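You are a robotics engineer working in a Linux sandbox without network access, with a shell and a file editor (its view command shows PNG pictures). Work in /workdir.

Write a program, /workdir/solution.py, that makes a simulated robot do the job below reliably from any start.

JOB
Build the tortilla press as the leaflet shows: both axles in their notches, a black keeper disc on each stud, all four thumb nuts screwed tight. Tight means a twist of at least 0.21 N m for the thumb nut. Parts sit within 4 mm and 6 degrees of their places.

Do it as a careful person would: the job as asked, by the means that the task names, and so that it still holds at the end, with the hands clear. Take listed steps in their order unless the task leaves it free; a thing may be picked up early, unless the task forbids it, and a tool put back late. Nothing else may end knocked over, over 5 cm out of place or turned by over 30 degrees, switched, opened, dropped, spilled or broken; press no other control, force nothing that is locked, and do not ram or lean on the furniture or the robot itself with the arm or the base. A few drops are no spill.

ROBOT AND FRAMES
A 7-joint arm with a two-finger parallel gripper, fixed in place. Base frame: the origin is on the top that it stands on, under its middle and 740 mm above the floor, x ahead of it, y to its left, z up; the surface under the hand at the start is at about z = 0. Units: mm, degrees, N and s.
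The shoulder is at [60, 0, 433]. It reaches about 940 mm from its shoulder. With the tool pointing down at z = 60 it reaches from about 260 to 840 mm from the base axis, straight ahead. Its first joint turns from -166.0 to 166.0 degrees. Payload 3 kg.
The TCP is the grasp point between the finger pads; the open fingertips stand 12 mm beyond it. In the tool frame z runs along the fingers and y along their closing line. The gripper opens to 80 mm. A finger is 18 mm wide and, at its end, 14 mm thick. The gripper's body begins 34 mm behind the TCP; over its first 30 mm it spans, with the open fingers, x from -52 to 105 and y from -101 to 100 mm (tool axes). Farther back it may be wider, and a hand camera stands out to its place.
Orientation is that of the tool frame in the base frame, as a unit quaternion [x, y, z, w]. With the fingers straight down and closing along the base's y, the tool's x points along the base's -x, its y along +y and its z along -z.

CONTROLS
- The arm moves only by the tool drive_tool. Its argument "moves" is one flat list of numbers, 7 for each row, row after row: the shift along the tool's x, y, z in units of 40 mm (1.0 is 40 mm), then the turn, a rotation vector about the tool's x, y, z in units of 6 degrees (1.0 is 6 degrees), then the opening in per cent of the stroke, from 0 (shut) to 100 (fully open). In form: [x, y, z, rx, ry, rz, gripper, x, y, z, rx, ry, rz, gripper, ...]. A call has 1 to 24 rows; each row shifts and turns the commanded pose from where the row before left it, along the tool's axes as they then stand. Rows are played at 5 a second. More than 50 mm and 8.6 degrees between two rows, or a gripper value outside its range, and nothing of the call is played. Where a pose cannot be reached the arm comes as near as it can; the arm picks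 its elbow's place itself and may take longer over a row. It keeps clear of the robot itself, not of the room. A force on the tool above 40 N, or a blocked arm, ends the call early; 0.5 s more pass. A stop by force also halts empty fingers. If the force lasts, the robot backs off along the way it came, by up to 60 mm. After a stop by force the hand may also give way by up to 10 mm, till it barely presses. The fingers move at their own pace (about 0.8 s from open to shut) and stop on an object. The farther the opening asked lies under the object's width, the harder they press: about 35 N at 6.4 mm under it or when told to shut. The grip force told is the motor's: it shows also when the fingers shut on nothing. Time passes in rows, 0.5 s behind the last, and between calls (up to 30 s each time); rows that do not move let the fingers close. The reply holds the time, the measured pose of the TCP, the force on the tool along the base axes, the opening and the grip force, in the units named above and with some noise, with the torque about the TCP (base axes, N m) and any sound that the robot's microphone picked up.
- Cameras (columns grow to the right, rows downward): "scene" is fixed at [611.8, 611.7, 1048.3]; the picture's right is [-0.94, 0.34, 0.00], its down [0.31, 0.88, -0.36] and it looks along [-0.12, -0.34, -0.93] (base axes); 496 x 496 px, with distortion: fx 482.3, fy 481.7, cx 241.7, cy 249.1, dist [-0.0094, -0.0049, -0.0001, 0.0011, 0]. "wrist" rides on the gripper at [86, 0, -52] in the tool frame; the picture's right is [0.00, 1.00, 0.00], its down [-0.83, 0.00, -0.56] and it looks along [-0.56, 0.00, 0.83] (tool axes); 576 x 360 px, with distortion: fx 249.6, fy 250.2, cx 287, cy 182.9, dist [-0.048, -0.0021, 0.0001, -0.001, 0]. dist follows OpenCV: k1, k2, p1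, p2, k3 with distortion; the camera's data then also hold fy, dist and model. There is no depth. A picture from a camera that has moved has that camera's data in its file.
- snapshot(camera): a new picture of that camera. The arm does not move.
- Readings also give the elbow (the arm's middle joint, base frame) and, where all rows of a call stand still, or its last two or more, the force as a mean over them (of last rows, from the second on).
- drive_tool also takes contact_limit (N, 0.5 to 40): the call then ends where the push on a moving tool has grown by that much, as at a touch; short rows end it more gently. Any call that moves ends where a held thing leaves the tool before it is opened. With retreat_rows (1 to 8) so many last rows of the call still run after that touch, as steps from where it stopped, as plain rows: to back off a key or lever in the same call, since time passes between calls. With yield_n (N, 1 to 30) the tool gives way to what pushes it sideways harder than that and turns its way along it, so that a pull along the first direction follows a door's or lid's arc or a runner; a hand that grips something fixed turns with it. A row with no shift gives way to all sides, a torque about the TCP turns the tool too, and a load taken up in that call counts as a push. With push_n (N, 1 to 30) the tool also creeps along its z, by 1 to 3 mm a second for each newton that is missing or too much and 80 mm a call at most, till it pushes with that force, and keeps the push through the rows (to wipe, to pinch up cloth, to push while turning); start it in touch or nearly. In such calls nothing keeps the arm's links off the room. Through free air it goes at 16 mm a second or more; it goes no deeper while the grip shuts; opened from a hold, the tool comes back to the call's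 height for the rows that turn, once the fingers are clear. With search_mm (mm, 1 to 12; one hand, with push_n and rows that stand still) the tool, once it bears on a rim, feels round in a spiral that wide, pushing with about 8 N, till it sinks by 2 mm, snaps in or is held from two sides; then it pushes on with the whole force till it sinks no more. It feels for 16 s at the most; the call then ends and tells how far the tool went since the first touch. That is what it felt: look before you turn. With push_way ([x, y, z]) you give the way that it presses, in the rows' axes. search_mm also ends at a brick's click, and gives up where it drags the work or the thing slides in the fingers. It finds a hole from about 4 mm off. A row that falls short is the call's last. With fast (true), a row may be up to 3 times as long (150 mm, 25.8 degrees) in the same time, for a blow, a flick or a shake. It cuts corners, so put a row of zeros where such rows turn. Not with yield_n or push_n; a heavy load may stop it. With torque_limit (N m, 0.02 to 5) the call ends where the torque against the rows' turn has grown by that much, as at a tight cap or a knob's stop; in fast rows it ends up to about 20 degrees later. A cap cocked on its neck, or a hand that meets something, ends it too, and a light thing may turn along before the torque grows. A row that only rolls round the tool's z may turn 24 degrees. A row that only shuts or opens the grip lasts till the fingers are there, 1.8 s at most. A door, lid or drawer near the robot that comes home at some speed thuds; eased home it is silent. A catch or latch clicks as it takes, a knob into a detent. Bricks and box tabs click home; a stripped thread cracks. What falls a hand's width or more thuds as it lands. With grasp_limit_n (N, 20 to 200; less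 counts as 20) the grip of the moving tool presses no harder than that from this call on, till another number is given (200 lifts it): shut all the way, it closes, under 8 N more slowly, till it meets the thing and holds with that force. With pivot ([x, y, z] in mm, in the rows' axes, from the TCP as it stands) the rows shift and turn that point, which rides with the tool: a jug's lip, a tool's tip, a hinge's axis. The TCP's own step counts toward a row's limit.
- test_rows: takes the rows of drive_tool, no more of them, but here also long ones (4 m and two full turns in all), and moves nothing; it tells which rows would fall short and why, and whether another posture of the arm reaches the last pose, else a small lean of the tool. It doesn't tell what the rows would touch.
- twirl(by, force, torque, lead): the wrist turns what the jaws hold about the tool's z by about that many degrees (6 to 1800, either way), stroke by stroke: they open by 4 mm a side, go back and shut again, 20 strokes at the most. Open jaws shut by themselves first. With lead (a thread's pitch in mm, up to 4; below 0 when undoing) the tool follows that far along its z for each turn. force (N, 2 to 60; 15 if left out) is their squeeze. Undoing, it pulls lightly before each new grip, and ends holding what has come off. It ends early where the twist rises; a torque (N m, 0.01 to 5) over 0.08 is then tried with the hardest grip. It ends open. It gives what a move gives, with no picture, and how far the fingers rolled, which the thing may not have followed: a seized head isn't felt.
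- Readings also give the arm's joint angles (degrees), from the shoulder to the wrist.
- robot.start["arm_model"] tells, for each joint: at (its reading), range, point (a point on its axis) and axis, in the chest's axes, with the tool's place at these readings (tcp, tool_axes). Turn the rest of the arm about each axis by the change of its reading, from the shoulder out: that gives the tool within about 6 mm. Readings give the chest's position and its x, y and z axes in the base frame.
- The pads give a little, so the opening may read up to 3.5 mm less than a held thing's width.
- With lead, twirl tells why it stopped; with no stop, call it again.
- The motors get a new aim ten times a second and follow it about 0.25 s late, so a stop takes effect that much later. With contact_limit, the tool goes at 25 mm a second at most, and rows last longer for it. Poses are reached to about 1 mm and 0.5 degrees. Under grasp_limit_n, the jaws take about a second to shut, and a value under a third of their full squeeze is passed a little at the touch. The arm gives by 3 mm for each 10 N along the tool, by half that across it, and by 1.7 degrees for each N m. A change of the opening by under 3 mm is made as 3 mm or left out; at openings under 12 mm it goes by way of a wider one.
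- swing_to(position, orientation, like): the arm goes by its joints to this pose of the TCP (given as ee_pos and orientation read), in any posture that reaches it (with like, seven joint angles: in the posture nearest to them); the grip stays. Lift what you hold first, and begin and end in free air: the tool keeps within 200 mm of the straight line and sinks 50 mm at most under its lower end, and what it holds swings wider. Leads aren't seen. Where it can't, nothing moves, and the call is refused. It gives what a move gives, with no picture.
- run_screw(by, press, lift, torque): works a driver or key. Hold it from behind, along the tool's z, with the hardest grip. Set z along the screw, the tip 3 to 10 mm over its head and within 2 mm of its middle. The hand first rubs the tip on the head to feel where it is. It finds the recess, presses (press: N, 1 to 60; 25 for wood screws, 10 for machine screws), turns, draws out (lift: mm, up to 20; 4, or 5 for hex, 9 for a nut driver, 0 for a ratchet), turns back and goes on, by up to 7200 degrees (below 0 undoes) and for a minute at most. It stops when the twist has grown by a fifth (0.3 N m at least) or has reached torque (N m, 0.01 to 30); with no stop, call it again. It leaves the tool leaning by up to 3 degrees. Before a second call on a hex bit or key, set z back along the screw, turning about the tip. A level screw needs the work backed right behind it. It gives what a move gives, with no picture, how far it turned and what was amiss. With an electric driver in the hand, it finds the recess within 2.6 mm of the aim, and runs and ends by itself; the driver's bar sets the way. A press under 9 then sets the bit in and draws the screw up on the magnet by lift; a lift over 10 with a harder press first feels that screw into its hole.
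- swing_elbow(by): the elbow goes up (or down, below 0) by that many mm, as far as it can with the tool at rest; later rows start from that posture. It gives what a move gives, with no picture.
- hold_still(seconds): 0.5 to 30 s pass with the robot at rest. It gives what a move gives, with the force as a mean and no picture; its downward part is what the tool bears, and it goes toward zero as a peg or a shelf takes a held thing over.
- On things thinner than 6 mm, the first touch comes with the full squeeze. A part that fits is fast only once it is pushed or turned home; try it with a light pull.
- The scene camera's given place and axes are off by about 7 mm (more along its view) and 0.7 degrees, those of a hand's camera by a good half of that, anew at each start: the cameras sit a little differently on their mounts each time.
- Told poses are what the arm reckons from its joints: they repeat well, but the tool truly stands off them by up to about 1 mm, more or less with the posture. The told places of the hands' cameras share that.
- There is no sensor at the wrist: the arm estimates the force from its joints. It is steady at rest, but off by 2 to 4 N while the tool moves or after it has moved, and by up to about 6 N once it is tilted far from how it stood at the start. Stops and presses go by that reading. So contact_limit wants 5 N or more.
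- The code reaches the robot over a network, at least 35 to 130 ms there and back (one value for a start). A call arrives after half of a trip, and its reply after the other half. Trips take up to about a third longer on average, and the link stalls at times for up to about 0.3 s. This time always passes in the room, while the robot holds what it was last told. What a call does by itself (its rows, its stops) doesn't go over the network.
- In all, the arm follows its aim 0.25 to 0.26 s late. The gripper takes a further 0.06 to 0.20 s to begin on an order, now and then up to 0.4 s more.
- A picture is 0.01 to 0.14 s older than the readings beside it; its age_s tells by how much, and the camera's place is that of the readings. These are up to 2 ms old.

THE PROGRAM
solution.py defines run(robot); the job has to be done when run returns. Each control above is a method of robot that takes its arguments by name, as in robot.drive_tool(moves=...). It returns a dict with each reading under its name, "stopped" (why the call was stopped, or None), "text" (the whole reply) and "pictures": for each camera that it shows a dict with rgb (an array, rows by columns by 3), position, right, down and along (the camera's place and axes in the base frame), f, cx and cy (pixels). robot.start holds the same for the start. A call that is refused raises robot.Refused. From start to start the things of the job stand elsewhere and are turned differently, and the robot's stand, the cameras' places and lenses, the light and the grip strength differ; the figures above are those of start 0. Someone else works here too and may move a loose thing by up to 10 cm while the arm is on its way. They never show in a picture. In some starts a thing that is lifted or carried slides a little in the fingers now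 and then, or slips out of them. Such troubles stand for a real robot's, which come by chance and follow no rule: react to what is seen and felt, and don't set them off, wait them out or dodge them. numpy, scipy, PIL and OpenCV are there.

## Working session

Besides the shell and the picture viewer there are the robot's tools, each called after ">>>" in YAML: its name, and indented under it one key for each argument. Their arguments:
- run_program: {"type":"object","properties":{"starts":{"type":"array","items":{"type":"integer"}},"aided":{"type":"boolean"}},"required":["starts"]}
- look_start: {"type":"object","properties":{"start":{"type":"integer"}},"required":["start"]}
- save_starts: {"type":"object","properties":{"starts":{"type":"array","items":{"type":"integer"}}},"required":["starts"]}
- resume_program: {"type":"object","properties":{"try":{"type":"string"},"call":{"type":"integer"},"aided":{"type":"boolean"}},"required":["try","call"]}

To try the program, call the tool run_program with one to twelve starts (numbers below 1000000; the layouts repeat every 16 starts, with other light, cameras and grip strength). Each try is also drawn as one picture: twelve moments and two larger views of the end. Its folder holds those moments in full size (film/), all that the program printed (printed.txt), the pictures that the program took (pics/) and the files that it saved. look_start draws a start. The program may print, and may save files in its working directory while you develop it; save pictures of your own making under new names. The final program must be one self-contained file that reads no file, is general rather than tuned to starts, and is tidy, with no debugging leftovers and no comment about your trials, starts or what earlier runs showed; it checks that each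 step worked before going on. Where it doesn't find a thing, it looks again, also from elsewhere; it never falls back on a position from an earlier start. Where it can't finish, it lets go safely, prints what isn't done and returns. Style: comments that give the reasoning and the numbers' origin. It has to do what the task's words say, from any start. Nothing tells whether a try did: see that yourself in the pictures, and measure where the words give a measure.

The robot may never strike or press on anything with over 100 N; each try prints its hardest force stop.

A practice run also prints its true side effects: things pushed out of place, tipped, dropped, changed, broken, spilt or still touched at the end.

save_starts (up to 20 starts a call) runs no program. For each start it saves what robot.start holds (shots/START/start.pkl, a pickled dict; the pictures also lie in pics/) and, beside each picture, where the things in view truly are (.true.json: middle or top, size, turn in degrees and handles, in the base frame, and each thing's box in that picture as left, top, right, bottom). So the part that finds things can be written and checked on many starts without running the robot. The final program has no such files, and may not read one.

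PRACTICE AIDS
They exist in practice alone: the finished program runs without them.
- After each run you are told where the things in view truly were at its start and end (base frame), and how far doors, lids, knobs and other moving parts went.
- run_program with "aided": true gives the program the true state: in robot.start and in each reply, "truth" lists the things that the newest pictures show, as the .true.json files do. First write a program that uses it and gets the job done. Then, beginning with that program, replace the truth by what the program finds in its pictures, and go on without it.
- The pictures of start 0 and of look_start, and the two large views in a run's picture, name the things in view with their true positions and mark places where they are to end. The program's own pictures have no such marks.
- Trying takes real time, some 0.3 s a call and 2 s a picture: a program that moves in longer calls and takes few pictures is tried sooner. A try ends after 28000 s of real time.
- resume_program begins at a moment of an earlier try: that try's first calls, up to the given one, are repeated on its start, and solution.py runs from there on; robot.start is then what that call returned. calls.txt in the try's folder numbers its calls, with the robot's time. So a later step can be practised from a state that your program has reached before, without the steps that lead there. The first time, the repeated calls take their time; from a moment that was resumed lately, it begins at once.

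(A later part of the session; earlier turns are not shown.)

```bash
cd /workdir/dev; cat p2_vision.py
```

```text
# ------------------------------------------------------------------------------------- pictures

class View:
    """One picture and its camera; `mount` corrects the camera's told pose."""

    def __init__(self, picture, mount=np.zeros(6), finger_gap=None):
        self.rgb = picture["rgb"]
        self.smooth = cv2.GaussianBlur(self.rgb.astype(np.float32), (0, 0), .7)
        self.focal = np.array([picture["f"], picture["fy"]])
        self.centre, self.dist = np.array([picture["cx"], picture["cy"]]), np.array(picture["dist"])
        axes = np.column_stack([picture["right"], picture["down"], picture["along"]])
        self.told = pose_of(picture["position"], Rotation.from_matrix(axes).as_matrix())
        self.pose = self.told @ twist(mount)
        self.tool = self.told @ inv(CAMERA)   # of use for the wrist camera alone
        self.free = np.zeros(self.rgb.shape[:2], np.uint8)
        self.free[4:-4, 4:-4] = 1
        if finger_gap is not None:
            self.hide_fingers(finger_gap)

    def hide_fingers(self, gap):
        """Mask each finger's tip and shank, taken as boxes in the tool frame."""
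        for side in (-1, 1):
            for xs, ys, zs in (((-10, 10), (-1, 16), (-9, 13)), ((-12, 11), (8, 28), (-34, -8))):
                corners = np.array(list(itertools.product(xs, side * (gap / 2 + np.array(ys)), zs)))
                uv = self.project(apply(self.tool, corners))
                cv2.fillConvexPoly(self.free, cv2.convexHull(uv.round().astype(np.int32)), 0)

    @property
    def eye(self):
        return self.pose[:3, 3]

    def project(self, points, pose=None):
        pose = self.pose if pose is None else pose
        q = (points - pose[:3, 3]) @ pose[:3, :3]
        x, y = (q[..., i] / np.maximum(q[..., 2], 1.) for i in (0, 1))
        r2 = np.minimum(x * x + y * y, 3.)  # the lens model folds over far outside the picture
        k1, k2, p1, p2, k3 = self.dist
        gain = 1 + r2 * (k1 + r2 * (k2 + r2 * k3))
        return np.stack([x * gain + 2 * p1 * x * y + p2 * (r2 + 2 * x * x),
                         y * gain + p1 * (r2 + 2 * y * y) + 2 * p2 * x * y], -1) * self.focal + self.centre

    def read(self, image, uv):
        uv = uv.astype(np.float32)
        return cv2.remap(image, uv[..., 0], uv[..., 1], cv2.INTER_LINEAR)

    def sees(self, points, others=()):
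        seen = self.read(self.free, self.project(points)[None])[0] > 0
        for other in others:
            back = inv(other.pose)
            seen &= ~blocked(apply(back, points), apply(back, self.eye), other.shape.boxes, .5)
        return seen

    def grain(self, points):
        """The length on a level surface that one pixel covers at these points."""
        ray = points - self.eye
        return norm(ray, axis=-1) ** 2 / np.maximum(-ray[..., 2], 1.) / self.focal[0]

    def colour(self, thing, others=()):
        face = apply(thing.pose, thing.shape.face)
        face = face[self.sees(face, others)]
        return np.median(self.read(self.smooth, self.project(face)[None])[0], 0) if len(face) else None

    def edges(self, thing, others, reach):
        """Look across each visible edge of the model, up to `reach` pixels, for the picture's edge.

        Returns the model points' numbers, the pixels found, the normals and the edges' strengths.
        """
        shape, T = thing.shape, thing.pose
        eye = apply(inv(T), self.eye)
        local, soft = shape.outline(eye)
        points = apply(T, local)
        ok = self.sees(points, others) & ~soft
        if shape.drum:
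            ok &= (local[:, 2] > 0) | (((eye - local) * local)[:, :2].sum(1) > 0)
        elif thing.kind != "leaflet":
            ok &= ~blocked(local, eye, shape.boxes, -.9)
        uv = self.project(points)
        along = self.project(points + shape.tangent @ T[:3, :3].T) - uv
        along /= norm(along, axis=1)[:, None] + 1e-9
        # Two edges that run side by side within the blur can't be told apart: keep the main one.
        index = np.flatnonzero(ok)
        a, b = index[cKDTree(uv[index]).query_pairs(2.5, output_type="ndarray")].T
        close = (shape.edge[a] != shape.edge[b]) & (abs((along[a] * along[b]).sum(1)) > .9)
        a, b = a[close], b[close]
        ok[a[~shape.search[a]]] = ok[b[~shape.search[b]]] = False
        index = np.flatnonzero(ok)
        uv, along = uv[index], along[index]
        normal = along[:, ::-1] * [-1, 1]
        if not len(index):
            return index, uv, normal, np.zeros(0)
        steps = np.arange(-reach - 2, reach + 2.1, .5)
        across = uv[:, None] + steps[:, None] * normal[:, None]
        profile = sum(self.read(self.smooth, across + k * along[:, None]) for k in (-1, 0, 1)) / 3
        step = norm(profile[:, 6:-2] - profile[:, 2:-6], axis=2)
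        groove = np.maximum((profile[:, 8:] + profile[:, :-8]) / 2 - profile[:, 4:-4], 0).sum(2)
        contrast = np.where(shape.groove[index, None], groove, step)
        steps = steps[4:-4]
        peak = (contrast[:, 1:-1] >= contrast[:, :-2]) & (contrast[:, 1:-1] > contrast[:, 2:])
        best = np.argmax(peak * contrast[:, 1:-1] * np.exp(-(steps[1:-1] / reach) ** 2), 1) + 1
        left, top, right = (contrast[np.arange(len(index)), best + k] for k in (-1, 0, 1))
        offset = steps[best] + np.clip(.25 * (left - right) / np.minimum(left - 2 * top + right, -1e-6), -.5, .5)
        # Grain and noise reach about 5 grey levels; from 20 on an edge counts in full.
        return index, uv + normal * offset[:, None], normal, np.clip((top - 5) / 15, 0, 1) * peak.any(1)


# The wrist camera in the tool frame, as the robot's description gives it.
CAMERA = pose_of([86.3, 0, -52], np.column_stack([[0, 1, 0], [-.8271, 0, -.562], [-.562, 0, .8271]]))
MOUNT_ERROR = np.array([4, 4, 4, .5, .5, .5])

# How far a pose may differ from a guess: shifts along, then turns about, the thing's own axes.
LEVEL = np.array([20, 20, 2, .05, .05, 20])
LYING = np.array([20, 20, .1, .05, .05, 20])
ASKEW = np.array([20, 20, 4, 10, 10, 20])


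def fit(thing, views, spread=LEVEL, others=(), reaches=(4, 3, 2, 1.5), frame=np.eye(4), mount=None):
    """Move the thing till its edges lie on those of the pictures; sets its pose and its score.

    The pose is held to the guess by `spread`, along the axes of `frame` (given in the thing's own).
    With a `mount`, the camera's mount is fitted too, and returned.
    """
    shape, guess, unframe = thing.shape, thing.pose @ frame, inv(frame)
    x = np.zeros(6) if mount is None else np.r_[np.zeros(6), mount]
    prior = 1 / np.r_[spread, MOUNT_ERROR][:len(x)]
    for reach in reaches:
        found = [(view, *view.edges(thing, others, reach)) for view in views]
        found = [(view, shape.outline(apply(inv(thing.pose), view.eye))[0][i], uv, normal, strength, i)
                 for view, i, uv, normal, strength in found if len(i)]
        if not found:
            thing.score = 0.
            return mount

        def misses(x):
            T = guess @ twist(x[:6]) @ unframe
            return np.concatenate([
                ((view.project(apply(T, local), None if mount is None else view.told @ twist(x[6:])) - uv)
                 * normal).sum(1) for view, local, uv, normal, _, _ in found])

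        strength = np.concatenate([f[4] for f in found])
        index = np.concatenate([f[5] for f in found])
        miss = misses(x)
        jacobian = np.column_stack([misses(x + d) - miss for d in np.eye(len(x)) * .01]) / .01
        step = np.zeros(len(x))
        for _ in range(5):
            weight = strength * shape.weight[index] / (1 + ((miss + jacobian @ step) / (reach / 3)) ** 2)
            step = -np.linalg.solve((jacobian.T * weight) @ jacobian + np.diag(prior ** 2),
                                    (jacobian.T * weight) @ miss + prior ** 2 * x)
        x = x + step
        thing.pose = guess @ twist(x[:6]) @ unframe
        if mount is not None:
            for view in views:
                view.pose = view.told @ twist(x[6:])
    # The score is the share of the visible edges that the pictures confirm.
    hit = np.minimum(2 * strength, 1) * (abs(miss + jacobian @ step) < .8)
    thing.score = float(hit @ shape.weight[index] / (shape.weight[index].sum() + 8))
    return None if mount is None else x[6:]


def coloured_right(kind, rgb):
    """Wide limits, for the light and the cameras' colour casts differ, and brass may glare white."""
    r, g, b = np.moveaxis(rgb, -1, 0) + 1.
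    if kind in ("base", "plate"):
        return (r > 1.15 * g) & (g > 1.3 * b) & (g > 60)
    if kind in ("yoke", "post"):
        return (r > 1.12 * g) & (r < 2.2 * g) & (g < 150)
    if kind == "lever":
        return (r > 1.45 * g) & (g < 1.4 * b)
    if kind == "disc":
        return (r < 1.4 * b) & (g < 160)
    if kind == "nut":
        return (g > 1.4 * b) & (r < 1.6 * g) | (g > 215)
    if kind == "tray":
        return (r < 2 * b) & (g < 170)
    return (r < 1.65 * b) & (g > 80)


class Survey:
    """Pictures laid onto level planes over a square of the table, and searched there."""

    # Cell size, and the step and the range of the turns tried: the rim moves by about a cell a step.
    SEARCH = {"base": (3., 3, 360), "leaflet": (5., 2, 360), "tray": (5., 3, 180), "plate": (3., 4, 360),
              "lever": (3., 3, 180), "yoke": (1.5, 3, 180),
              "post": (1.5, 10, 360), "disc": (1.5, 360, 360), "nut": (1.5, 360, 360)}

    def __init__(self, views, low, high, others=()):
        self.views, self.low, self.high, self.others = views, np.array(low), np.array(high), list(others)
        self.layers = {}

    def layer(self, z, cell):
        """At height z: the edges' direction, as a vector of the doubled angle, and the colour."""
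        if (z, cell) not in self.layers:
            x, y = np.meshgrid(*(np.arange(a, b, cell) for a, b in zip(self.low, self.high)))
            points = np.stack([x, y, 0 * x + z], -1).astype(np.float32)
            total, weights = np.zeros(x.shape, np.complex64), np.full(x.shape, 1e-6, np.float32)
            colour = np.zeros(points.shape, np.float32)
            for view in self.views:
                uv, grain = view.project(points), view.grain(points)
                free = view.free.copy()
                for other in self.others:
                    for box in other.corners():
                        if box[:, 2].max() > z + 3 and ((box - view.eye) @ view.pose[:3, 2]).min() > 10:
                            box[:, 2] = np.maximum(box[:, 2], z)
                            outline = np.clip(view.project(box), -3000, 3000).astype(np.int32)
                            cv2.fillConvexPoly(free, cv2.convexHull(outline), 0)
                seen = cv2.erode(view.read(free, uv), np.ones((3, 3), np.uint8))
                rgb = view.read(view.smooth, uv)
                image = cv2.GaussianBlur(np.log(rgb + 40), (0, 0), .7)
                gradient = cv2.Sobel(image, -1, 1, 0) + 1j * cv2.Sobel(image, -1, 0, 1)
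                edge = (gradient ** 2).sum(2) * np.clip(grain / cell, 1, 2) ** 2
                weight = seen / np.maximum(grain, .6) ** 4  # the sharpest view of a spot counts most
                total += weight * edge / (abs(edge) + .12)
                colour += weight[..., None] * rgb
                weights += weight
            total /= weights
            self.layers[z, cell] = (cv2.GaussianBlur(np.dstack([total.real, total.imag]), (0, 0), .7),
                                    colour / weights[..., None])
        return self.layers[z, cell]

    def guesses(self, kind, floor, count):
        """The poses at which the thing's top edges match the layers best."""
        shape, (cell, turn, turns) = SHAPES[kind], self.SEARCH[kind]
        corner = (shape.point + np.sqrt(2) * shape.outward * shape.radius[:, None]).round(3)
        point, tangent, weight = (a[shape.search] for a in (corner, shape.tangent, shape.weight))
        half = int(norm(point[:, :2], axis=1).max() / cell) + 2
        best = best_yaw = None
        for yaw in range(0, turns, turn):
            spin = np.exp(1j * np.radians(yaw))
            at = (point[:, 0] + 1j * point[:, 1]) * spin / cell + half * (1 + 1j)
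            normal = -((tangent[:, 0] + 1j * tangent[:, 1]) * spin) ** 2 * weight / weight.sum()
            match = 0
            for z in np.unique(point[:, 2]):
                on = point[:, 2] == z
                stamp = np.zeros((2 * half + 1, 2 * half + 1, 2), np.float32)
                np.add.at(stamp, (at[on].imag.round().astype(int), at[on].real.round().astype(int)),
                          np.c_[normal[on].real, normal[on].imag])
                layer = cv2.copyMakeBorder(self.layer(z + floor, cell)[0], *[half] * 4, cv2.BORDER_CONSTANT)
                match = match + cv2.matchTemplate(layer, stamp, cv2.TM_CCORR)
            if best is None:
                best, best_yaw = match, np.zeros(match.shape)
            best_yaw[match > best], best = yaw, np.maximum(best, match)
        if kind != "leaflet":  # the colour of the face, at each cell's best turn
            right = coloured_right(kind, self.layer(shape.face[0, 2] + floor, cell)[1]).astype(np.float32)
            rows, columns = np.indices(best.shape)
            spin = np.exp(1j * np.radians(best_yaw)) / cell
            spots = (columns + 1j * rows + (x + 1j * y) * spin for x, y, _ in shape.face)
            best *= sum(cv2.remap(right, np.float32(at.real), np.float32(at.imag), cv2.INTER_LINEAR)
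                        for at in spots) / len(shape.face)
        for _ in range(count):
            row, column = np.unravel_index(best.argmax(), best.shape)
            if best[row, column] < .1:
                return
            yield flat(*(self.low + [column * cell, row * cell]), floor, best_yaw[row, column])
            cv2.circle(best, (int(column), int(row)), int(max(15 / cell, half / 3)), 0, -1)

    def best_views(self, thing, count=3):
        points = apply(thing.pose, thing.shape.point[thing.shape.search])
        worth = [(view.sees(points, self.others) / view.grain(points)).mean() for view in self.views]
        return [self.views[i] for i in np.argsort(worth)[::-1][:count] if worth[i] > .5 * max(worth)]

    def find(self, kind, count, floor=TRAY_FLOOR / 2, reaches=(4, 3, 2, 1.5)):
        """Up to `count` fitted candidates of the right colour, the best first."""
        found = []
        for pose in self.guesses(kind, floor, count):
            ends = (0, 180) if kind in ("lever", "base", "post") else (0,)
            rivals = [Thing(kind, pose @ flat(yaw=yaw)) for yaw in ends]
            views = self.best_views(rivals[0])
            for rival in rivals:
                fit(rival, views, LEVEL, self.others, reaches)
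            thing = max(rivals, key=lambda rival: rival.score)
            colours = [view.colour(thing, self.others) for view in views]
            if any(rgb is not None and coloured_right(kind, rgb) for rgb in colours):
                found.append(thing)
        return sorted(found, key=lambda thing: -thing.score)
```

```bash
cd /workdir/dev; cat p3_arm.py
```

```text
# ------------------------------------------------------------------------------ reach and room

SHOULDER = np.array([60., 0., 433.])
FINGERTIP = 12.   # beyond the TCP
SAFE_Z = 340.     # the fingers pass over the leaflet, the tallest thing here
LOOSE_TOP = 75.   # no loose part stands higher, so a way above this is safe from those that were moved


def polar(position):
    """Distance and direction of a place from the first joint's axis."""
    x, y = position[:2] - SHOULDER[:2]
    return np.hypot(x, y), np.degrees(np.arctan2(y, x))


def roll_of(tool):
    """The tool's heading against the arm's. The last joint allows about -119 to 209 degrees."""
    upright = twist(np.r_[0, 0, 0, -lean_of(tool)]) @ tool
    return wrap(yaw_of(upright) - polar(tool[:3, 3])[1] - 45) + 45


def lean_of(tool):
    """The rotation vector that takes straight down to the tool's z."""
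    axis = np.cross([0, 0, -1.], tool[:3, 2])
    return axis / (norm(axis) + 1e-12) * tilt_of(tool)


def tool_at(radius, direction, z, roll, lean):
    turned = twist(np.r_[0, 0, 0, lean]) @ flat(yaw=direction + roll) @ DOWN
    return pose_of(np.r_[SHOULDER[:2], z] + radius * heading(direction), turned[:3, :3])


class Kinematics:
    def __init__(self, start):
        model, chest = start["arm_model"], np.array(start["chest position"])
        self.at, self.range = np.array(model["at"]), np.array(model["range"])
        self.point, self.axis = np.array(model["point"]) + chest, np.array(model["axis"])
        self.axis /= norm(self.axis, axis=1)[:, None]
        axes = Rotation.from_matrix(np.transpose(model["tool_axes"])).as_matrix()
        self.tool = pose_of(model["tcp"] + chest, axes)

    def forward(self, joints):
        """The tool's pose, and a point on and the direction of each joint's axis."""
        turns = Rotation.from_rotvec(self.axis * np.radians(joints - self.at)[:, None]).as_matrix()
        T, points, axes = np.eye(4), [], []
        for point, axis, turn in zip(self.point, self.axis, turns):
            points.append(apply(T, point))
            axes.append(T[:3, :3] @ axis)
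            T = T @ pose_of(point - turn @ point, turn)
        return T @ self.tool, np.array(points), np.array(axes)

    def solve(self, tool):
        """Joint angles for a pose, with the elbow up and room left at every joint; else None."""
        radius, direction = polar(tool[:3, 3])
        joints = np.array([direction, radius / 9 - 10, 0, np.clip(215 - radius / 5, 60, 160), 0, 25, -roll_of(tool)])
        free = np.array([0, 1, 3, 4, 5, 6])  # the third joint stays at zero, which keeps the elbow up
        for _ in range(25):
            T, points, axes = self.forward(joints)
            turn = Rotation.from_matrix(tool[:3, :3] @ T[:3, :3].T).as_rotvec()
            miss = np.r_[tool[:3, 3] - T[:3, 3], 300 * turn]
            if norm(miss) < .3:
                inside = (joints > self.range[:, 0] + [3, 3, 3, 32, 3, 5, 10]).all()
                return joints if inside and (joints < self.range[:, 1] - [3, 3, 3, 1, 3, 5, 10]).all() else None
            J = np.vstack([np.cross(axes, T[:3, 3] - points).T, 300 * axes.T])[:, free]
            step = np.linalg.solve(J.T @ J + 30 * np.eye(6), J.T @ miss)
            joints[free] += np.degrees(step) / max(1, abs(step).max() / .4)
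        return None


def hand_boxes(gap):
    """The hand in the tool frame: the robot's description, refined by touching it on a stud."""
    s = Shape()
    for side in (-1, 1):
        s.box(-9, 9, side * gap / 2, side * (gap / 2 + 14), -8, FINGERTIP)
        s.box(-10.5, 10.5, side * (gap / 2 + 8), side * (gap / 2 + 26), -34, -8)
    s.box(-21, 21, -101, 101, -60, -34)    # the body, which grows thicker upward
    s.box(-24, 24, -103, 103, -90, -60)
    s.box(-32, 32, -104, 104, -105, -90)
    s.box(-52, -20, -20, 20, -85, -43)     # the block on its back
    for x0, x1, z in ((86, 105, -48), (76, 86, -53), (66, 76, -59), (20, 66, -68)):
        s.box(x0, x1, -18, 18, -100, z)    # the slanting camera and its bracket
    s.box(-52, 52, -104, 104, -145, -105)  # the wrist
    s.box(-52, 52, -52, 52, -260, -145)
    return s.boxes


def box_edges(boxes, gap=6.):
    """Points along the edges of the boxes."""
    points = []
    for box in boxes:
        for axis in range(3):
            ticks = [box[:, k] for k in range(3)]
            ticks[axis] = np.linspace(*box[:, axis], int((box[1, axis] - box[0, axis]) / gap) + 2)
            points += itertools.product(*ticks)
    return np.array(points)


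class Body:
    """The hand at one opening, with what it carries, for telling how near it comes to things."""

    # The leaflet's and the stand's models are the least exact.
    MARGIN = {"leaflet": 3., "stand": 4.}

    def __init__(self, gap, load=None, grip=None):
        self.boxes = hand_boxes(gap)
        self.points = box_edges(self.boxes)
        self.hull = self.points[self.points[:, 2] <= -34]
        self.load = None if load is None else (load.shape.boxes, grip)
        if load is not None:
            self.points = np.r_[self.points, apply(grip, box_edges(load.shape.boxes))]

    def clearance(self, tool, things, enough=30.):
        """Two boxes are nearest at an edge of one or a corner of the other, so both are tried."""
        points, back = apply(tool, self.points), inv(tool)
        low, high = points.min(0) - enough, points.max(0) + enough
        least = min(enough, apply(tool, self.hull)[:, 2].min() - TRAY_FLOOR)
        for thing in things:
            corners = thing.corners().reshape(-1, 3)
            a, b = corners.min(0), corners.max(0)
            if (a > high).any() or (b < low).any():
                continue
            corners = apply(back, corners)
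            gaps = [box_distance(corners, self.boxes)]
            if self.load:
                gaps.append(box_distance(apply(inv(self.load[1]), corners), self.load[0]))
            near = points[((points > a - enough) & (points < b + enough)).all(1)]
            if len(near):
                gaps.append(thing.distance(near))
            least = min(least, np.concatenate(gaps).min() - self.MARGIN.get(thing.kind, 0))
        return least


@functools.lru_cache(None)
def body_at(gap):
    return Body(gap)


# -------------------------------------------------------------------------------------- the arm

class Trouble(Exception):
    """A step went wrong; the text says how."""


class Moved(Trouble):
    """A part is not where it should be; `where` is the place to start looking."""

    def __init__(self, text, where):
        super().__init__(text)
        self.where = where


class Dropped(Moved):
    pass


class Arm:
    def __init__(self, robot):
        self.robot, self.kinematics = robot, Kinematics(robot.start)
        self.mount = np.zeros(6)
        self.biases = [View(robot.start["pictures"]["wrist"]).tool[:3, 3] - robot.start["ee_pos"]]
        self.note(robot.start)
        self.opening = self.gap
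        self.held = None   # the thing in the fingers
        self.grip = None   # and its pose in the tool frame

    def note(self, reply):
        self.pose = pose_of(reply["ee_pos"] + np.median(self.biases, 0),
                            Rotation.from_quat(reply["orientation"]).as_matrix())
        self.gap, self.reply = reply["finger_gap"], reply
        return reply["stopped"]

    def look(self):
        """A wrist picture. Its camera's place tells the tool's pose more finely than the readings do."""
        view = View(self.robot.snapshot(camera="wrist")["pictures"]["wrist"], self.mount, self.gap)
        self.biases.append(view.tool[:3, 3] - self.reply["ee_pos"])
        self.pose = view.tool
        return view

    def body(self):
        return Body(self.gap if self.held else self.opening, self.held, self.grip)

    def rows(self, poses, start):
        steps = [untwist(inv(a) @ b) / [40, 40, 40, 6, 6, 6] for a, b in zip([start] + poses, poses)]
        return [float(x) for step in steps for x in (*step, min(100, self.opening / .8))]

    def play(self, poses, **options):
        """Drive through the poses, a row each. Returns why the arm stopped early, or None."""
        start = self.pose
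        for first in range(0, len(poses), 24):
            part = poses[first:first + 24]
            stopped = self.note(self.robot.drive_tool(moves=self.rows(part, start), **options))
            if self.held and self.gap < 8:
                kind, self.held = self.held.kind, None
                raise Dropped(f"the {kind} slipped out of the fingers", self.pose[:3, 3])
            if stopped:
                return stopped
            start = part[-1]
        return None

    def line(self, goal, step=30., rest=0, **options):
        way = untwist(inv(self.pose) @ goal)
        count = int(max(norm(way[:3]) / step, norm(way[3:]) / 6)) + 1
        return self.play([self.pose @ twist(way * (k + 1) / count) for k in range(count)] + [goal] * rest, **options)

    def settle(self, goal, points=np.zeros((1, 3)), within=.4, tries=5):
        """Friction leaves the arm up to 1 mm off; nudge it till these tool points are nearer than that."""
        for _ in range(tries):
            miss = apply(self.pose, points) - apply(goal, points)
            if norm(miss[:, :2], axis=1).max() < within and abs(miss[:, 2]).max() < 2 * within:
                return
            self.play([self.pose @ twist(.7 * untwist(inv(self.pose) @ goal))])

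    def fingers(self, opening):
        self.opening = opening
        self.note(self.robot.drive_tool(moves=self.rows([self.pose] * 2, self.pose)))

    def reaches(self, tool, things=()):
        """Whether the joints allow the pose, with the wrist and the forearm clear of tall things."""
        joints = self.kinematics.solve(tool)
        if joints is None:
            return False
        elbow, wrist = self.kinematics.forward(joints)[1][[3, 4]]
        forearm = np.linspace(wrist, elbow, 6)
        return all(thing.distance(forearm).min() > 90 for thing in things if thing.kind in ("leaflet", "base"))

    def within_reach(self, tool):
        """The pose, shifted toward the middle of the arm's range as far as it has to be."""
        radius, direction = polar(tool[:3, 3])
        for shift in np.arange(0, 400, 12):
            moved = flat(*np.sign(520 - radius) * shift * heading(direction)) @ tool
            if self.kinematics.solve(moved) is not None:
                return moved
        return tool

    def sweep(self, a, b, step=36):
        """Poses from a to b round the robot, so that the last joint never has to pass its stop."""
        ends = np.array([[*polar(T[:3, 3]), T[2, 3], roll_of(T), *lean_of(T)] for T in (a, b)])
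        change = ends[1] - ends[0]
        length = norm([change[0], np.radians(change[1]) * ends[:, 0].max(), change[2]])
        turn = norm([change[1] + change[3], *change[4:]])
        count = int(max(length / step, turn / 7)) + 1
        return [tool_at(*v[:4], v[4:]) for v in np.linspace(*ends, count + 1)[1:]]

    def shaft(self, end, height, body, things, wanted):
        """Poses from an end of a way up to the height, with a step aside first if something overhangs."""
        wanted = min(wanted, body.clearance(end, things) - 1)
        asides = [np.zeros(3)] + [d * heading(a) for d in (30, 60, 90) for a in range(0, 360, 45)]
        for aside in asides:
            beside = flat(*aside) @ end
            top = self.within_reach(raised(beside, height - end[2, 3]))
            poses = [end] + (self.sweep(end, beside, 15) if aside.any() else []) + self.sweep(beside, top)
            fine = self.sweep(end, beside, 10) + self.sweep(beside, top, 15)
            if all(body.clearance(T, things) >= wanted for T in fine) and all(self.reaches(T) for T in poses[1:]):
                return poses
        return None

    def route(self, goal, things):
        """The lowest way up, across and down that keeps well clear of everything."""
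        body, lowest = self.body(), max(self.pose[2, 3], goal[2, 3])
        if norm((goal - self.pose)[:2, 3]) > 30:
            lowest = max(lowest, *(T[2, 3] + LOOSE_TOP - apply(T, body.points)[:, 2].min() for T in (self.pose, goal)))
        for wanted in (25, 12, 4):
            for height in np.r_[lowest, np.arange(lowest + 20, 420, 25)]:
                rise, fall = (self.shaft(end, height, body, things, wanted) for end in (self.pose, goal))
                if not rise or not fall:
                    break
                across = self.sweep(rise[-1], fall[-1])
                if (all(body.clearance(T, things) >= wanted for T in across)
                        and all(self.reaches(T, things) for T in across)):
                    return rise[1:] + across + fall[-2::-1] + [goal]
        raise Trouble("there is no clear way for the arm")

    def untangle(self, things):
        """The arm's own choice of posture drifts toward the joints' stops; swing it back, high up."""
        top = self.within_reach(raised(self.pose, max(0, SAFE_Z + 40 - self.pose[2, 3])))
        self.play(self.route(top, things))
        joints = self.kinematics.solve(top)
        if joints is not None:
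            self.note(self.robot.swing_to(position=top[:3, 3].tolist(), like=joints.tolist(),
                                          orientation=Rotation.from_matrix(top[:3, :3]).as_quat().tolist()))
            print('  untangled', np.round(self.reply['joint angles']).tolist())  #D

    def travel(self, goal, things):
        for attempt in range(3):
            if attempt == 2 or abs(self.reply["joint angles"][2]) > (70 if self.held else 35):
                self.untangle(things)
            stopped = self.play(self.route(goal, things))
            miss = untwist(inv(self.pose) @ goal)
            if norm(miss[:3]) < 5 and norm(miss[3:]) < 2:
                return
            if stopped and "force" in stopped:
                break
        raise Trouble(f"the arm did not get there ({stopped})")
```

```bash
cd /workdir/dev; cat p4_job.py
```

```text
# -------------------------------------------------------------------------------------- the job

PARTS = {"plate": 1, "yoke": 1, "lever": 1, "post": 2, "disc": 4, "nut": 4}
WIDTH = {"yoke": 36., "plate": 26., "post": 32., "lever": 25., "disc": 40., "nut": 30.}
KEY_POINTS = {"yoke": [(0, -66, 0), (0, 66, 0)], "plate": [(-86, -53, 22), (-86, 53, 22)],
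              "post": [(0, 7, 0), (0, 7, 64)], "lever": [(96, -31, 11), (96, 31, 11)],
              "disc": [(0, 0, 0)], "nut": [(0, 0, 0)]}
PITCH = 1.25   # of an M8 thread
TIGHT = .3     # N m: safely over the 0.21 asked for, and about what the pads can pass on
SURE = .55     # a true fit scores 0.7 and more, clutter under 0.45


class Place:
    """Where a part belongs, in the base's frame, and how far above that it first meets anything."""

    def __init__(self, kind, name, x, y, z, entry, yaws=(0,)):
        self.kind, self.name, self.entry = kind, name, entry
        self.seated = 9 if kind == "nut" else 1.5   # a nut slides on only as far as the stud's plain tip
        self.poses = [flat(x, y, z, yaw) for yaw in yaws]
        self.thing = None


def places():
    """The leaflet's steps 2 to 7. The posts' notches face each other; the lever lies on the bar."""
    studs = [(stud, f"{'tall' if stud in TALL_STUDS else 'short'} stud {i % 2 + 1}", z)
             for i, (stud, z) in enumerate(zip(SHORT_STUDS + TALL_STUDS, (62, 62, 96, 96)))]
    round_ = range(0, 360, 15)
    return ([Place("yoke", "hinge yoke", -104, 0, BASE_TOP, 47, (0, 180)),
             Place("plate", "top plate", -18, 0, BASE_TOP, 14),
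             Place("post", "lever post 1", 104, -37, 32, 85, (180,)),
             Place("post", "lever post 2", 104, 37, 32, 85),
             Place("lever", "press lever", 8, 0, 80, 16)]
            + [Place("disc", f"keeper disc on {name}", *stud, z, STUD_TOP[stud] - z, round_)
               for stud, name, z in studs]
            + [Place("nut", f"thumb nut on {name}", *stud, z + 9, STUD_TOP[stud] - z - 9, round_)
               for stud, name, z in studs])


class Grasp:
    """A way to hold a part. `pose` is the tool's in the part's frame once the pads lie flat on it.

    The tool may tip about the closing line, which keeps them flat. For reach or room it may also
    come slanted across that line or swivelled round its own z: the pads then square the part up.
    """

    def __init__(self, spot, tip, slant, swivel, tip_cost):
        x, y, z, tips, yaw, self.width, cost = spot
        lowest = (FINGERTIP * np.cos(np.radians(tip)) + 9 * np.sin(np.radians(abs(tip)))
                  + (self.width / 2 + 14) * np.sin(np.radians(abs(slant))))
        self.pose = flat(x, y, max(z, tips + lowest), yaw) @ DOWN @ twist([0, 0, 0, 0, tip, 0])
        self.coming = self.pose @ twist([0, 0, 0, slant, 0, swivel])
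        askew = np.radians(np.hypot(slant, swivel))
        self.span = (self.width + 19 * np.sin(askew)) / np.cos(askew)   # between pads some 19 mm across
        self.cost = cost + abs(tip) * tip_cost + abs(slant) / 2 + abs(swivel) / 2


def grasps(kind):
    """All grasps of a part, the best first."""
    # A spot is x, y, the TCP's height, the fingertips' least height, the tool's yaw, width, cost.
    slants = swivels = (0,)
    if kind == "yoke":      # on a block, across it or along it; the bridge between them is too low
        spots = [(0, y, 18, 1.2, yaw, 36, abs(y) / 20) for y in (-66, -44, 44, 66, -74, 74) for yaw in (90, -90)]
        spots += [(0, y, 18, 10, yaw, 52.6, 6) for y in (-57.5, 57.5) for yaw in (0, 180)]
        slants = range(-20, 21, 10)
    elif kind == "plate":   # on the bar, near the centre of mass
        spots = [(8, y, 34.5, 21.5, yaw, 26, abs(y) / 5) for y in (-24, -12, 0, 12, 24) for yaw in (90, -90)]
        slants = range(-25, 26, 5)
    elif kind == "post":    # high up, so that the stud comes through below the hand's body
        spots = [(0, 2, 57, 0, yaw, 32, 0) for yaw in (90, -90)] + [(0, 0, 57, 0, yaw, 46, 3) for yaw in (0, 180)]
        slants, swivels = (-10, 0, 10), range(-30, 31, 10)
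    elif kind == "lever":   # with one end under the camera, which tells where it is in the fingers
        spots = [(x, 0, 14, 1.2, yaw, 25, cost) for x, yaw, cost in ((30, 180, 0), (-30, 0, 2), (-50, 0, 5))]
    else:                   # as deep as may be, or shallow enough to stay over a tray's rim
        depths = {"disc": ((1.2, 0), (3.5, 8), (5.7, 20)), "nut": ((2.5, 0), (6, 3), (10, 15))}[kind]
        spots = [(0, 0, 0, tips, yaw, WIDTH[kind], cost) for yaw in range(0, 360, 15) for tips, cost in depths]
    found = [Grasp(*way, .5 if SHAPES[kind].drum else .25)
             for way in itertools.product(spots, range(-40, 41, 10), slants, swivels)
             if way[0][5] < 40 or abs(way[3]) < 15]   # swivelled further, a pad would miss a post's narrow side
    return sorted(found, key=lambda grasp: grasp.cost)


GRASPS = {kind: grasps(kind) for kind in PARTS}


class Plan:
    def __init__(self, cost, thing, grasp, opening, target):
        self.cost, self.thing, self.grasp, self.opening, self.target = cost, thing, grasp, opening, target

    def tool(self):
        return self.thing.pose @ self.grasp.coming


def crowding(clearance):
    """The cost of coming near things: none from 14 mm on."""
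    return max(0., 14 - clearance) ** 2 / 10


class Job:
    def __init__(self, robot):
        self.robot, self.arm = robot, Arm(robot)
        self.stand = Thing("stand", np.eye(4))
        self.base = self.leaflet = None
        self.trays, self.loose = [], []
        self.failed = []   # poses of the tool at which a grasp went wrong
        self.places = places()

    # ---- what is known

    def built(self):
        return [place.thing for place in self.places if place.thing]

    def things(self, but=None):
        known = [self.stand, self.base, self.leaflet] + self.trays + self.loose + self.built()
        return [thing for thing in known if thing and thing is not but]

    def missing(self, kind):
        return PARTS[kind] - sum(thing.kind == kind for thing in self.loose + self.built() + [self.arm.held] if thing)

    def move_base(self, pose):
        for thing in self.built():
            thing.pose = pose @ inv(self.base.pose) @ thing.pose
        self.base.pose = pose

    def floor(self, points):
        """The height of the table or the tray under each point."""
        heights = np.zeros(len(points))
        for tray in self.trays:
            heights[(abs(apply(inv(tray.pose), points)[:, :2]) < [150, 160]).all(1)] = TRAY_FLOOR
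        return heights

    def refit(self, thing, views):
        """Fit a loose part as lying flat, or as tipped (on a tray's rim) where that is clearly better."""
        others, reaches = self.things(thing), (9, 6, 4, 3, 2, 1.5)
        level = Thing(thing.kind, flat(*thing.position[:2], self.floor(thing.position[None])[0], yaw_of(thing.pose)))
        fit(level, views, LYING, others, reaches)
        fit(thing, views, ASKEW, others, reaches)
        foot = apply(thing.pose, box_edges(thing.shape.boxes))
        propped = tilt_of(thing.pose) > 5 and min(other.distance(foot).min() for other in others) < 2
        if thing.score < level.score + (.03 if propped else .25):
            thing.pose, thing.score = level.pose, level.score

    def in_the_way(self, thing):
        """Whether a candidate stands in something known."""
        middle = apply(thing.pose, thing.shape.boxes.mean(1))
        return any(other.distance(middle).min() < 6 for other in self.things() if other.kind != "tray")

    def discover(self, views, centre, reach):
        """Search a square of the table for the parts that are not accounted for."""
        survey = Survey(views, centre[:2] - reach, centre[:2] + reach, self.things())
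        for kind in PARTS:
            if self.missing(kind) > 0:
                for thing in survey.find(kind, self.missing(kind) + 4):
                    if thing.score > SURE - .2:
                        self.refit(thing, survey.best_views(thing))
                    if thing.score > SURE and self.missing(kind) > 0 and not self.in_the_way(thing):
                        self.loose.append(thing)
                        survey.others.append(thing)
                        survey.layers.clear()

    def observe(self, view, centre):
        """Bring the loose parts round a place up to date: someone may have moved them."""
        for thing in list(self.loose):
            top = apply(thing.pose, thing.shape.point[thing.shape.search])
            others = self.things(thing)
            if view.sees(top, others).mean() > .6 and view.grain(top).min() < 1.3:
                self.refit(thing, [view])
                if thing.score < SURE:
                    self.loose.remove(thing)
        self.discover([view], centre, 200)

    # ---- looking round

    def view_from(self, target, z, roll, tip=0):
        """A wrist picture of the target, from the TCP height z, with the tool at this roll."""
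        radius, direction = polar(target)
        tool = tool_at(radius, direction, z, roll, np.zeros(3)) @ twist([0, 0, 0, 0, tip, 0])
        ray = tool[:3, :3] @ CAMERA[:3, :3] @ [0, -.15, 1]  # a little above the picture's middle: no fingers
        eye = apply(tool, CAMERA[:3, 3])
        tool[:2, 3] += (target - eye - ray * (target[2] - eye[2]) / ray[2])[:2]
        tool, body = self.arm.within_reach(tool), self.arm.body()
        while tool[2, 3] < SAFE_Z and not (body.clearance(tool, self.things()) > 20
                                           and self.arm.reaches(tool, self.things())):
            tool = self.arm.within_reach(raised(tool, 25))
        self.arm.travel(tool, self.things())
        return self.arm.look()

    def search(self, around):
        """Look over the table for the parts that are not accounted for, outward from a place."""
        spots = [self.base.position + [x, y, 0] for x in range(-600, 601, 200) for y in range(-600, 601, 200)]
        spots = [spot for spot in spots if 180 < polar(spot)[0] < 950 and norm(spot - self.base.position) < 650
                 and all(thing.distance(spot[None] + [0, 0, 50])[0] > 0 for thing in (self.stand, self.leaflet) if thing)]
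        for roll in (0, 100):   # from another side, what was hidden or glaring shows
            for spot in sorted(spots + list(around), key=lambda spot: norm(spot - around, axis=1).min()):
                if not any(self.missing(kind) for kind in PARTS):
                    return
                self.observe(self.view_from(spot, 200, roll), spot)
                print('  searched', spot.round().tolist(), {k: self.missing(k) for k in PARTS if self.missing(k)})  #D

    def scene_view(self):
        return View(self.robot.snapshot(camera="scene")["pictures"]["scene"])

    def find_base(self):
        """The scene camera says where to look; the wrist camera has to confirm it."""
        scene = self.scene_view()
        middle = scene.eye - scene.pose[:3, 2] * scene.eye[2] / scene.pose[2, 2]
        survey = Survey([scene], middle[:2] - 600, middle[:2] + 600, [self.stand])
        spots = [thing.position for thing in survey.find("base", 6, 0., (8, 5, 3, 2, 1.5))[:2]]
        spots += [middle] + [middle + 250 * heading(a) for a in range(0, 360, 90)]
        for spot in spots:
            view = self.view_from(spot, SAFE_Z, 0)
            found = Survey([view], spot[:2] - 300, spot[:2] + 300, [self.stand]).find("base", 3, 0., (6, 4, 3, 2, 1.5))
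            if found and found[0].score > SURE:
                self.base = found[0]
                return view
        raise Trouble("the press base was not found")

    def find_leaflet(self, views):
        """Any long edge is a candidate, so many are tried, and the best has to fit very well."""
        centre = self.base.position
        for angle in range(0, 450, 90):
            found = Survey(views, centre[:2] - 600, centre[:2] + 600, self.things()).find("leaflet", 60, 0., (8, 5, 3, 2, 1.5))
            if found and found[0].score > .8:
                self.leaflet = found[0]
                return
            views = views[:4] + [self.view_from(centre + 250 * heading(angle), SAFE_Z, roll) for roll in (0, 150)]
        raise Trouble("the leaflet was not found, so the arm can't be kept clear of it")

    def calibrate(self, views):
        """Fit the base and the camera's mount together. The table is at z = 0 to about 1 mm."""
        self.base.pose = flat(*self.base.position[:2], 0, yaw_of(self.base.pose))
        self.arm.mount = fit(self.base, views, np.array([20, 20, .2, .02, .02, 20]), (),
                             (6, 5, 4, 3, 2, 1.5, 1.5), mount=self.arm.mount)

    def survey(self):
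        arm = self.arm
        arm.fingers(80)
        arm.line(arm.within_reach(raised(arm.pose, max(0, SAFE_Z - arm.pose[2, 3]))))
        view = self.find_base()
        centre = self.base.position.copy()
        views = [view] + [self.view_from(centre, SAFE_Z, roll) for roll in (90, 180, -90)]
        self.calibrate(views)
        self.find_leaflet(views)
        # Nearer and tipped views tell the mount's shift from its turn.
        views += [self.view_from(centre + [0, 0, BASE_TOP], 190, roll, tip)
                  for roll, tip in ((-90, 0), (0, 20), (90, -15), (180, 10))]
        self.calibrate(views)
        around = Survey(views, centre[:2] - 600, centre[:2] + 600, self.things())
        for tray in around.find("tray", 5, 0., (6, 4, 3, 2, 1.5)):
            if tray.score > SURE and all(norm(tray.position - other.position) > 200 + 80 * (other.kind == "tray")
                                         for other in self.trays + [self.base]):
                self.trays.append(tray)
        for tray in sorted(self.trays, key=lambda tray: polar(tray.position)[0]):
            near = [self.view_from(tray.position, 300, roll) for roll in (90, 0)]
            fit(tray, near, LEVEL, self.things(tray))
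            views += near
        self.trays = [tray for tray in self.trays if tray.score > SURE]
        self.discover(views, centre, 650)
        self.search(np.array([thing.position * [1, 1, 0] for thing in self.trays + [self.base]]))
```

```bash
cd /workdir/dev; cat p5_pick.py
```

```text
    # ---- choosing a grasp

    def goal_cost(self, goal, width, entry):
        """What speaks against letting go of a part with the tool at this pose; None if it can't be."""
        things = self.things()
        if not all(self.arm.reaches(T, things) for T in (goal, raised(goal, entry + 25))):
            return None
        clearance = body_at(round(width + 6)).clearance(goal, things)
        return None if clearance < 0 else crowding(clearance) / 2 + abs(roll_of(goal) - 45) / 100

    def pick_cost(self, thing, grasp):
        """The cost of coming down on the part for this grasp, and the opening to come with (or None)."""
        tool, others, best = thing.pose @ grasp.coming, self.things(thing), (np.inf, None)
        for play, cost in ((10, 0), (6, 4)):
            body = body_at(round(grasp.span + play))
            tips = apply(tool, body.points[body.points[:, 2] > 0])
            if (tips[:, 2] - self.floor(tips)).min() < .3:
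                break
            clearance = body.clearance(tool, others)
            if clearance >= .5:
                clearance = min(clearance, *(body.clearance(tool @ flat(z=-back), others) for back in (12, 30)))
            if clearance >= .5 and cost + crowding(clearance) < best[0]:
                best = cost + crowding(clearance), round(grasp.span + play)
            if not -2 < clearance < 8:   # a narrower opening would make no difference
                break
        if best[1] is None or not all(self.arm.reaches(T, others) for T in (tool, raised(tool, 25))):
            return np.inf, None
        return best[0] + 15 * sum(norm(untwist(inv(failed) @ tool)) < 12 for failed in self.failed), best[1]

    def plan(self, thing, targets, entry):
        """The best way to take the thing to one of the target poses, or None."""
        best, goals = None, {}
        for grasp in GRASPS[thing.kind]:
            if best and grasp.cost > best.cost:
                break
            cost, opening = self.pick_cost(thing, grasp)
            cost += grasp.cost
            if opening is None or (best and cost > best.cost):
                continue
            for target in targets:
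                key = ((target @ grasp.pose).round(1) + 0.).tobytes()
                if key not in goals:
                    goals[key] = self.goal_cost(target @ grasp.pose, grasp.width, entry)
                if goals[key] is not None and (best is None or cost + goals[key] < best.cost):
                    best = Plan(cost + goals[key], thing, grasp, opening, target)
        return best

    def plan_for(self, thing, place):
        return self.plan(thing, [self.base.pose @ pose for pose in place.poses], place.entry)

    def free_spots(self, thing):
        """Level poses at which a part may be set aside, on the stretch of table that is known."""
        known = np.vstack([other.corners().reshape(-1, 3) for other in self.trays + [self.base]])[:, :2]
        hull = cv2.convexHull(known.astype(np.float32))
        spots = np.array([(x, y, 0.) for x, y in itertools.product(*map(np.arange, known.min(0), known.max(0), (15, 15)))
                          if cv2.pointPolygonTest(hull, (x, y), True) > 20 and 300 < polar(np.array([x, y]))[0] < 760])
        spots[:, 2] = self.floor(spots)
        size = norm(thing.shape.boxes[..., :2], axis=-1).max()
        # Low things need only leave room for the fingers, high ones for the hand's body as well.
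        room = np.min([other.distance(spots + [0, 0, 4]) - (50 if other.corners()[..., 2].max() > 40 else 0)
                       for other in self.things(thing)], 0)
        chosen = []
        for i in np.argsort(-room):
            if len(chosen) < 3 and all(norm(spots[i] - spot) > 80 for spot in chosen):
                chosen.append(spots[i])
        poses = [flat(*spot, yaw) for spot in chosen for yaw in range(0, 360, 45)]
        points = box_edges(thing.shape.boxes) + [0, 0, 2]
        return [pose for pose in poses if all(other.distance(apply(pose, points)).min() > 4 for other in self.things(thing))]

    # ---- taking a part

    def take(self, plan):
        """Look at the part from near by, grasp it and lift it clear."""
        arm, thing, grasp = self.arm, plan.thing, plan.grasp
        print('  plan %s cost %.1f open %d' % (thing.kind, plan.cost, plan.opening), untwist(grasp.pose @ inv(DOWN)).round().tolist(), untwist(inv(grasp.pose) @ grasp.coming)[3:].round().tolist())  #D
        arm.opening = plan.opening
        arm.travel(arm.within_reach(plan.tool() @ flat(z=-75)), self.things())
        views = [arm.look()]
        before = thing.pose
        self.observe(views[0], thing.position)
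        if thing not in self.loose or norm(thing.position - before[:3, 3]) > 8:
            raise Moved(f"the {thing.kind} is not where it was", before[:3, 3])
        if self.pick_cost(thing, grasp)[1] is None:
            raise Trouble(f"from near by, the {thing.kind} calls for another grasp")
        depth = thing.shape.boxes[..., 2].max() - grasp.pose[2, 3] + FINGERTIP + 8
        arm.line(plan.tool() @ flat(z=-depth), 8, 1, contact_limit=12)
        views.append(arm.look())
        self.refit(thing, views)
        print('  take', thing.position.round(1).tolist(), round(yaw_of(thing.pose), 1), 'score %.2f' % thing.score, 'tilt %.1f' % tilt_of(thing.pose))  #D
        if thing.score < SURE - .1:
            self.loose.remove(thing)
            arm.line(arm.pose @ flat(z=-30))
            raise Moved(f"the {thing.kind} is not where it was", before[:3, 3])
        tool = plan.tool()
        arm.settle(tool @ flat(z=-depth), within=.7)
        arm.line(tool, 3, 1, contact_limit=8)
        short = -untwist(inv(tool) @ arm.pose)[2]
        if short < 2.5:
            arm.fingers(0)
        print('  gap', arm.gap, arm.reply['gripper_force'], untwist(inv(tool) @ arm.pose).round(1).tolist())  #D
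        if short >= 2.5 or not grasp.width - 4.5 < arm.gap < grasp.span + 2:
            self.failed.append(tool)
            arm.fingers(plan.opening)
            arm.line(arm.pose @ flat(z=-depth - 20), 8)
            raise Trouble(f"the fingers did not get round the {thing.kind}")
        self.loose.remove(thing)
        miss = untwist(inv(tool) @ arm.pose) * [1, 0, 1, 0, 1, 0]   # the pads square the part up in the rest
        arm.held, arm.grip = thing, inv(grasp.pose @ twist(miss))
        arm.line(raised(arm.pose, 25), 6, 1)

    def measure_grip(self, view):
        """Fit the held part. Flat pads leave it free only to slide on them and to turn about their axis."""
        arm, thing = self.arm, self.arm.held
        rivals = [Thing(thing.kind, arm.pose @ arm.grip) for _ in range(2)]
        for rival, reaches in zip(rivals, ((4, 3, 2, 1.5, 1.5), (16, 12, 8, 6, 4, 3, 2, 1.5, 1.5))):
            fit(rival, [view], np.array([5, .5, 5, 1, 8, 1]), (), reaches, frame=inv(arm.grip))
        best = max(rivals, key=lambda rival: rival.score + .02 * (rival is rivals[0]))
        print('  grip', untwist(inv(arm.pose) @ best.pose @ inv(arm.grip)).round(1).tolist(), '%.2f %.2f' % (rivals[0].score, rivals[1].score), arm.gap)  #D
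        thing.pose, thing.score = best.pose, best.score
        if best.score > .35:
            arm.grip = inv(arm.pose) @ best.pose

    # ---- setting it down

    def lower(self, goal, entry):
        """Go straight down till the part bears, slowly where it may meet something. Returns its height."""
        arm = self.arm
        height = arm.pose[2, 3] - goal[2, 3]
        start = raised(arm.pose, -height)
        heights = [height]
        while heights[-1] > -3:
            heights.append(heights[-1] - (3 if 9 < heights[-1] < entry - 5 else .8))
        arm.play([raised(start, h) for h in heights[1:]], contact_limit=6)
        print('  lowered', untwist(inv(goal) @ arm.pose).round(1).tolist(), 'h %.1f' % (arm.pose[2, 3] - goal[2, 3]), arm.reply['force'])  #D
        return arm.pose[2, 3] - goal[2, 3]

    def let_go(self):
        arm, thing = self.arm, self.arm.held
        thing.pose, arm.held = arm.pose @ arm.grip, None
        arm.fingers(min(80, arm.gap + 8))
        arm.line(arm.pose @ flat(z=-25), 8)
        return thing

    def set_aside(self, targets):
        """Put the held part down at the best of these poses; it is a loose part again."""
        arm = self.arm
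        self.measure_grip(arm.look())
        goals = [target @ inv(arm.grip) for target in targets]
        costs = [self.goal_cost(goal, arm.gap + 2, 0) for goal in goals]
        goal = goals[np.argmin([np.inf if cost is None else cost for cost in costs])]
        arm.travel(raised(goal, 25), self.things())
        arm.line(raised(goal, 8), 4, contact_limit=8)
        self.lower(goal, 0)
        self.loose.append(self.let_go())

    def measure_base(self, view):
        """The arm is up to 1 mm off its told pose, so the base is fitted anew from where it now stands."""
        seen = Thing("base", self.base.pose)
        hiding = self.built() + [thing for thing in [self.arm.held] if thing]
        fit(seen, [view], np.array([2, 2, .7, .05, .05, 1]), hiding, (5, 3, 2, 1.5, 1.5))
        print('  base', untwist(inv(self.base.pose) @ seen.pose).round(1).tolist(), '%.2f' % seen.score)  #D
        if seen.score > .4:
            self.move_base(seen.pose)

    def aim(self, pose):
        return self.base.pose @ pose @ inv(self.arm.grip)

    def line_up(self, place):
        """Carry the held part to just over its place and line it up there. Returns its pose to be."""
        arm, thing = self.arm, self.arm.held
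        self.measure_grip(arm.look())
        costs = [self.goal_cost(self.aim(pose), arm.gap + 2, place.entry) for pose in place.poses]
        if all(cost is None for cost in costs):
            raise Trouble(f"the {thing.kind} is held so that it can't be put in place")
        pose = place.poses[np.argmin([np.inf if cost is None else cost for cost in costs])]
        arm.travel(raised(self.aim(pose), place.entry + 20), self.things())
        arm.play([arm.pose])
        view = arm.look()
        self.measure_grip(view)
        self.measure_base(view)
        points = np.array(KEY_POINTS[thing.kind], float)
        for _ in range(3):   # until a last look shows that the part has not slid on the way
            over, before = raised(self.aim(pose), place.entry + 3), apply(arm.grip, points)
            arm.line(over, 4, 1, contact_limit=8)
            arm.settle(over, before)
            self.measure_grip(arm.look())
            if abs(apply(arm.grip, points) - before).max() < .6:
                break
        return pose

    def rock(self, place, pose, direction):
        """Rock a part that sticks under a light push, about the place where its side force would vanish."""
        arm = self.arm
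        axis = self.base.pose @ pose @ pose_of(np.mean(KEY_POINTS[place.kind], 0))
        here = flat(*np.array(arm.reply["force"]) * [.2, .2, 0]) @ arm.pose   # the arm gives 0.15 mm/N sideways
        yaw = 2 if place.kind == "post" else .7
        way = [axis @ flat(*2.5 * np.sin(6 * np.pi * t) * heading(direction + 90 * t), yaw * np.sin(2 * np.pi * t))
               @ inv(axis) @ here for t in np.arange(1, 25) / 24]
        arm.play(way, push_n=4, push_way=(-arm.pose[2, :3]).tolist())

    def insert(self, place):
        arm = self.arm
        for _ in range(4):
            pose = self.line_up(place)
            _mark(self)  #D
            goal = self.aim(pose)
            height = self.lower(goal, place.entry)
            if height > max(place.entry - 2.5, place.seated):   # on the stud's tip or a notch's edge
                arm.play([arm.pose], push_n=4, search_mm=3, push_way=(-arm.pose[2, :3]).tolist())
                print('  felt', arm.reply['stopped'], untwist(inv(goal) @ arm.pose).round(1).tolist())  #D
            for k in range(4):
                height = arm.pose[2, 3] - goal[2, 3]
                if height < place.seated:
                    place.thing = self.let_go()
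                    place.thing.pose = self.base.pose @ pose
                    return height
                if k == 3 or height > place.entry - 2.5:
                    break
                self.rock(place, pose, 70 * k - 45)
                print('  rocked', untwist(inv(goal) @ arm.pose).round(1).tolist(), arm.reply['force'])  #D
            arm.line(raised(arm.pose, place.entry + 15 - height), 4)
        raise Trouble(f"the {place.kind} would not go into its place")

    def confirm(self, place):
        """Look whether the part has stayed in its place."""
        arm = self.arm
        arm.line(arm.within_reach(raised(arm.pose, 45)), 20, 1)
        seen = Thing(place.kind, place.thing.pose)
        fit(seen, [arm.look()], np.array([3, 3, 3, 3, 3, 3]), self.things(place.thing), (5, 3, 2, 1.5, 1.5))
        print('  placed', untwist(inv(place.thing.pose) @ seen.pose).round(1).tolist(), '%.2f' % seen.score)  #D

    # ---- the nuts

    def over_nut(self, place, rise):
        """Bring the open fingers round a nut that stands this far above its seat."""
        arm = self.arm
        arm.opening = WIDTH["nut"] + 10

        def tool():
            return tool_at(*polar(place.thing.position), place.thing.position[2] + rise + 4 + FINGERTIP, 0, np.zeros(3))

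        arm.travel(raised(tool(), 45), self.things())
        arm.play([arm.pose])
        self.measure_base(arm.look())
        arm.line(raised(tool(), 16), 8, 1)
        arm.settle(raised(tool(), 16))
        if arm.line(tool(), 2, 1, contact_limit=8):
            arm.line(raised(tool(), 30), 8)
            raise Trouble("the fingers did not get round the nut")
        arm.settle(tool())

    def run_down(self, place, rise):
        """Twirl a nut down its thread till the twist rises."""
        arm = self.arm
        self.over_nut(place, rise)
        for _ in range(5):
            stopped = arm.note(self.robot.twirl(by=1800, lead=PITCH, torque=TIGHT))
            arm.opening = arm.gap
            height = arm.pose[2, 3] - FINGERTIP - 4 - place.thing.position[2]
            print('  twirled h %.1f' % height, stopped, arm.reply['text'][-230:])  #D
            if stopped or height < -2:
                break
        arm.line(raised(arm.pose, 30), 8)

    def tighten(self, place):
        arm = self.arm
        self.over_nut(place, 0)
        arm.fingers(0)
        arm.play([arm.pose] * 5)
        before = arm.reply["ft_torque"][2]
        start = arm.pose
        stopped = arm.play([start @ flat(yaw=3 * k) for k in range(1, 13)], torque_limit=TIGHT + .03)
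        first = arm.reply["ft_torque"][2]
        arm.play([arm.pose] * 5)
        print('  tighten', arm.gap, before, first, arm.reply['ft_torque'][2], 'turned %.0f' % untwist(inv(start) @ arm.pose)[5], stopped)  #D
        arm.fingers(WIDTH["nut"] + 10)
        arm.line(raised(arm.pose, 30), 8)

    # ---- the order of things

    def fetch(self, place):
        """Take a part for this place into the fingers."""
        things = [thing for thing in self.loose if thing.kind == place.kind]
        if not things:
            raise Moved(f"there is no {place.kind} in sight", self.base.position)
        plans = [plan for plan in (self.plan_for(thing, place) for thing in things) if plan]
        if not plans:
            raise Trouble(f"there is no room for the fingers at the {place.kind}")
        self.take(min(plans, key=lambda plan: plan.cost))

    def step(self, place):
        arm = self.arm
        print(place.name)
        for _ in range(6):
            _mark(self)  #D
            try:
                if arm.held:
                    self.set_aside(self.free_spots(arm.held))
                self.fetch(place)
                rise = self.insert(place)
                break
            except (Moved, Dropped) as trouble:
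                print("   ", trouble)
                _mark(self)  #D
                arm.fingers(60)
                self.search(trouble.where[None] * [1, 1, 0])
            except Trouble as trouble:
                print("   ", trouble)
        else:
            raise Trouble(f"the {place.name} could not be put in place")
        if place.kind == "nut":
            self.run_down(place, rise)
        self.confirm(place)

    def build(self):
        for place in self.places:
            if not place.thing:
                self.step(place)
        for place in self.places:
            if place.kind == "nut":
                self.tighten(place)
        self.arm.travel(self.arm.within_reach(raised(self.arm.pose, 150)), self.things())
```

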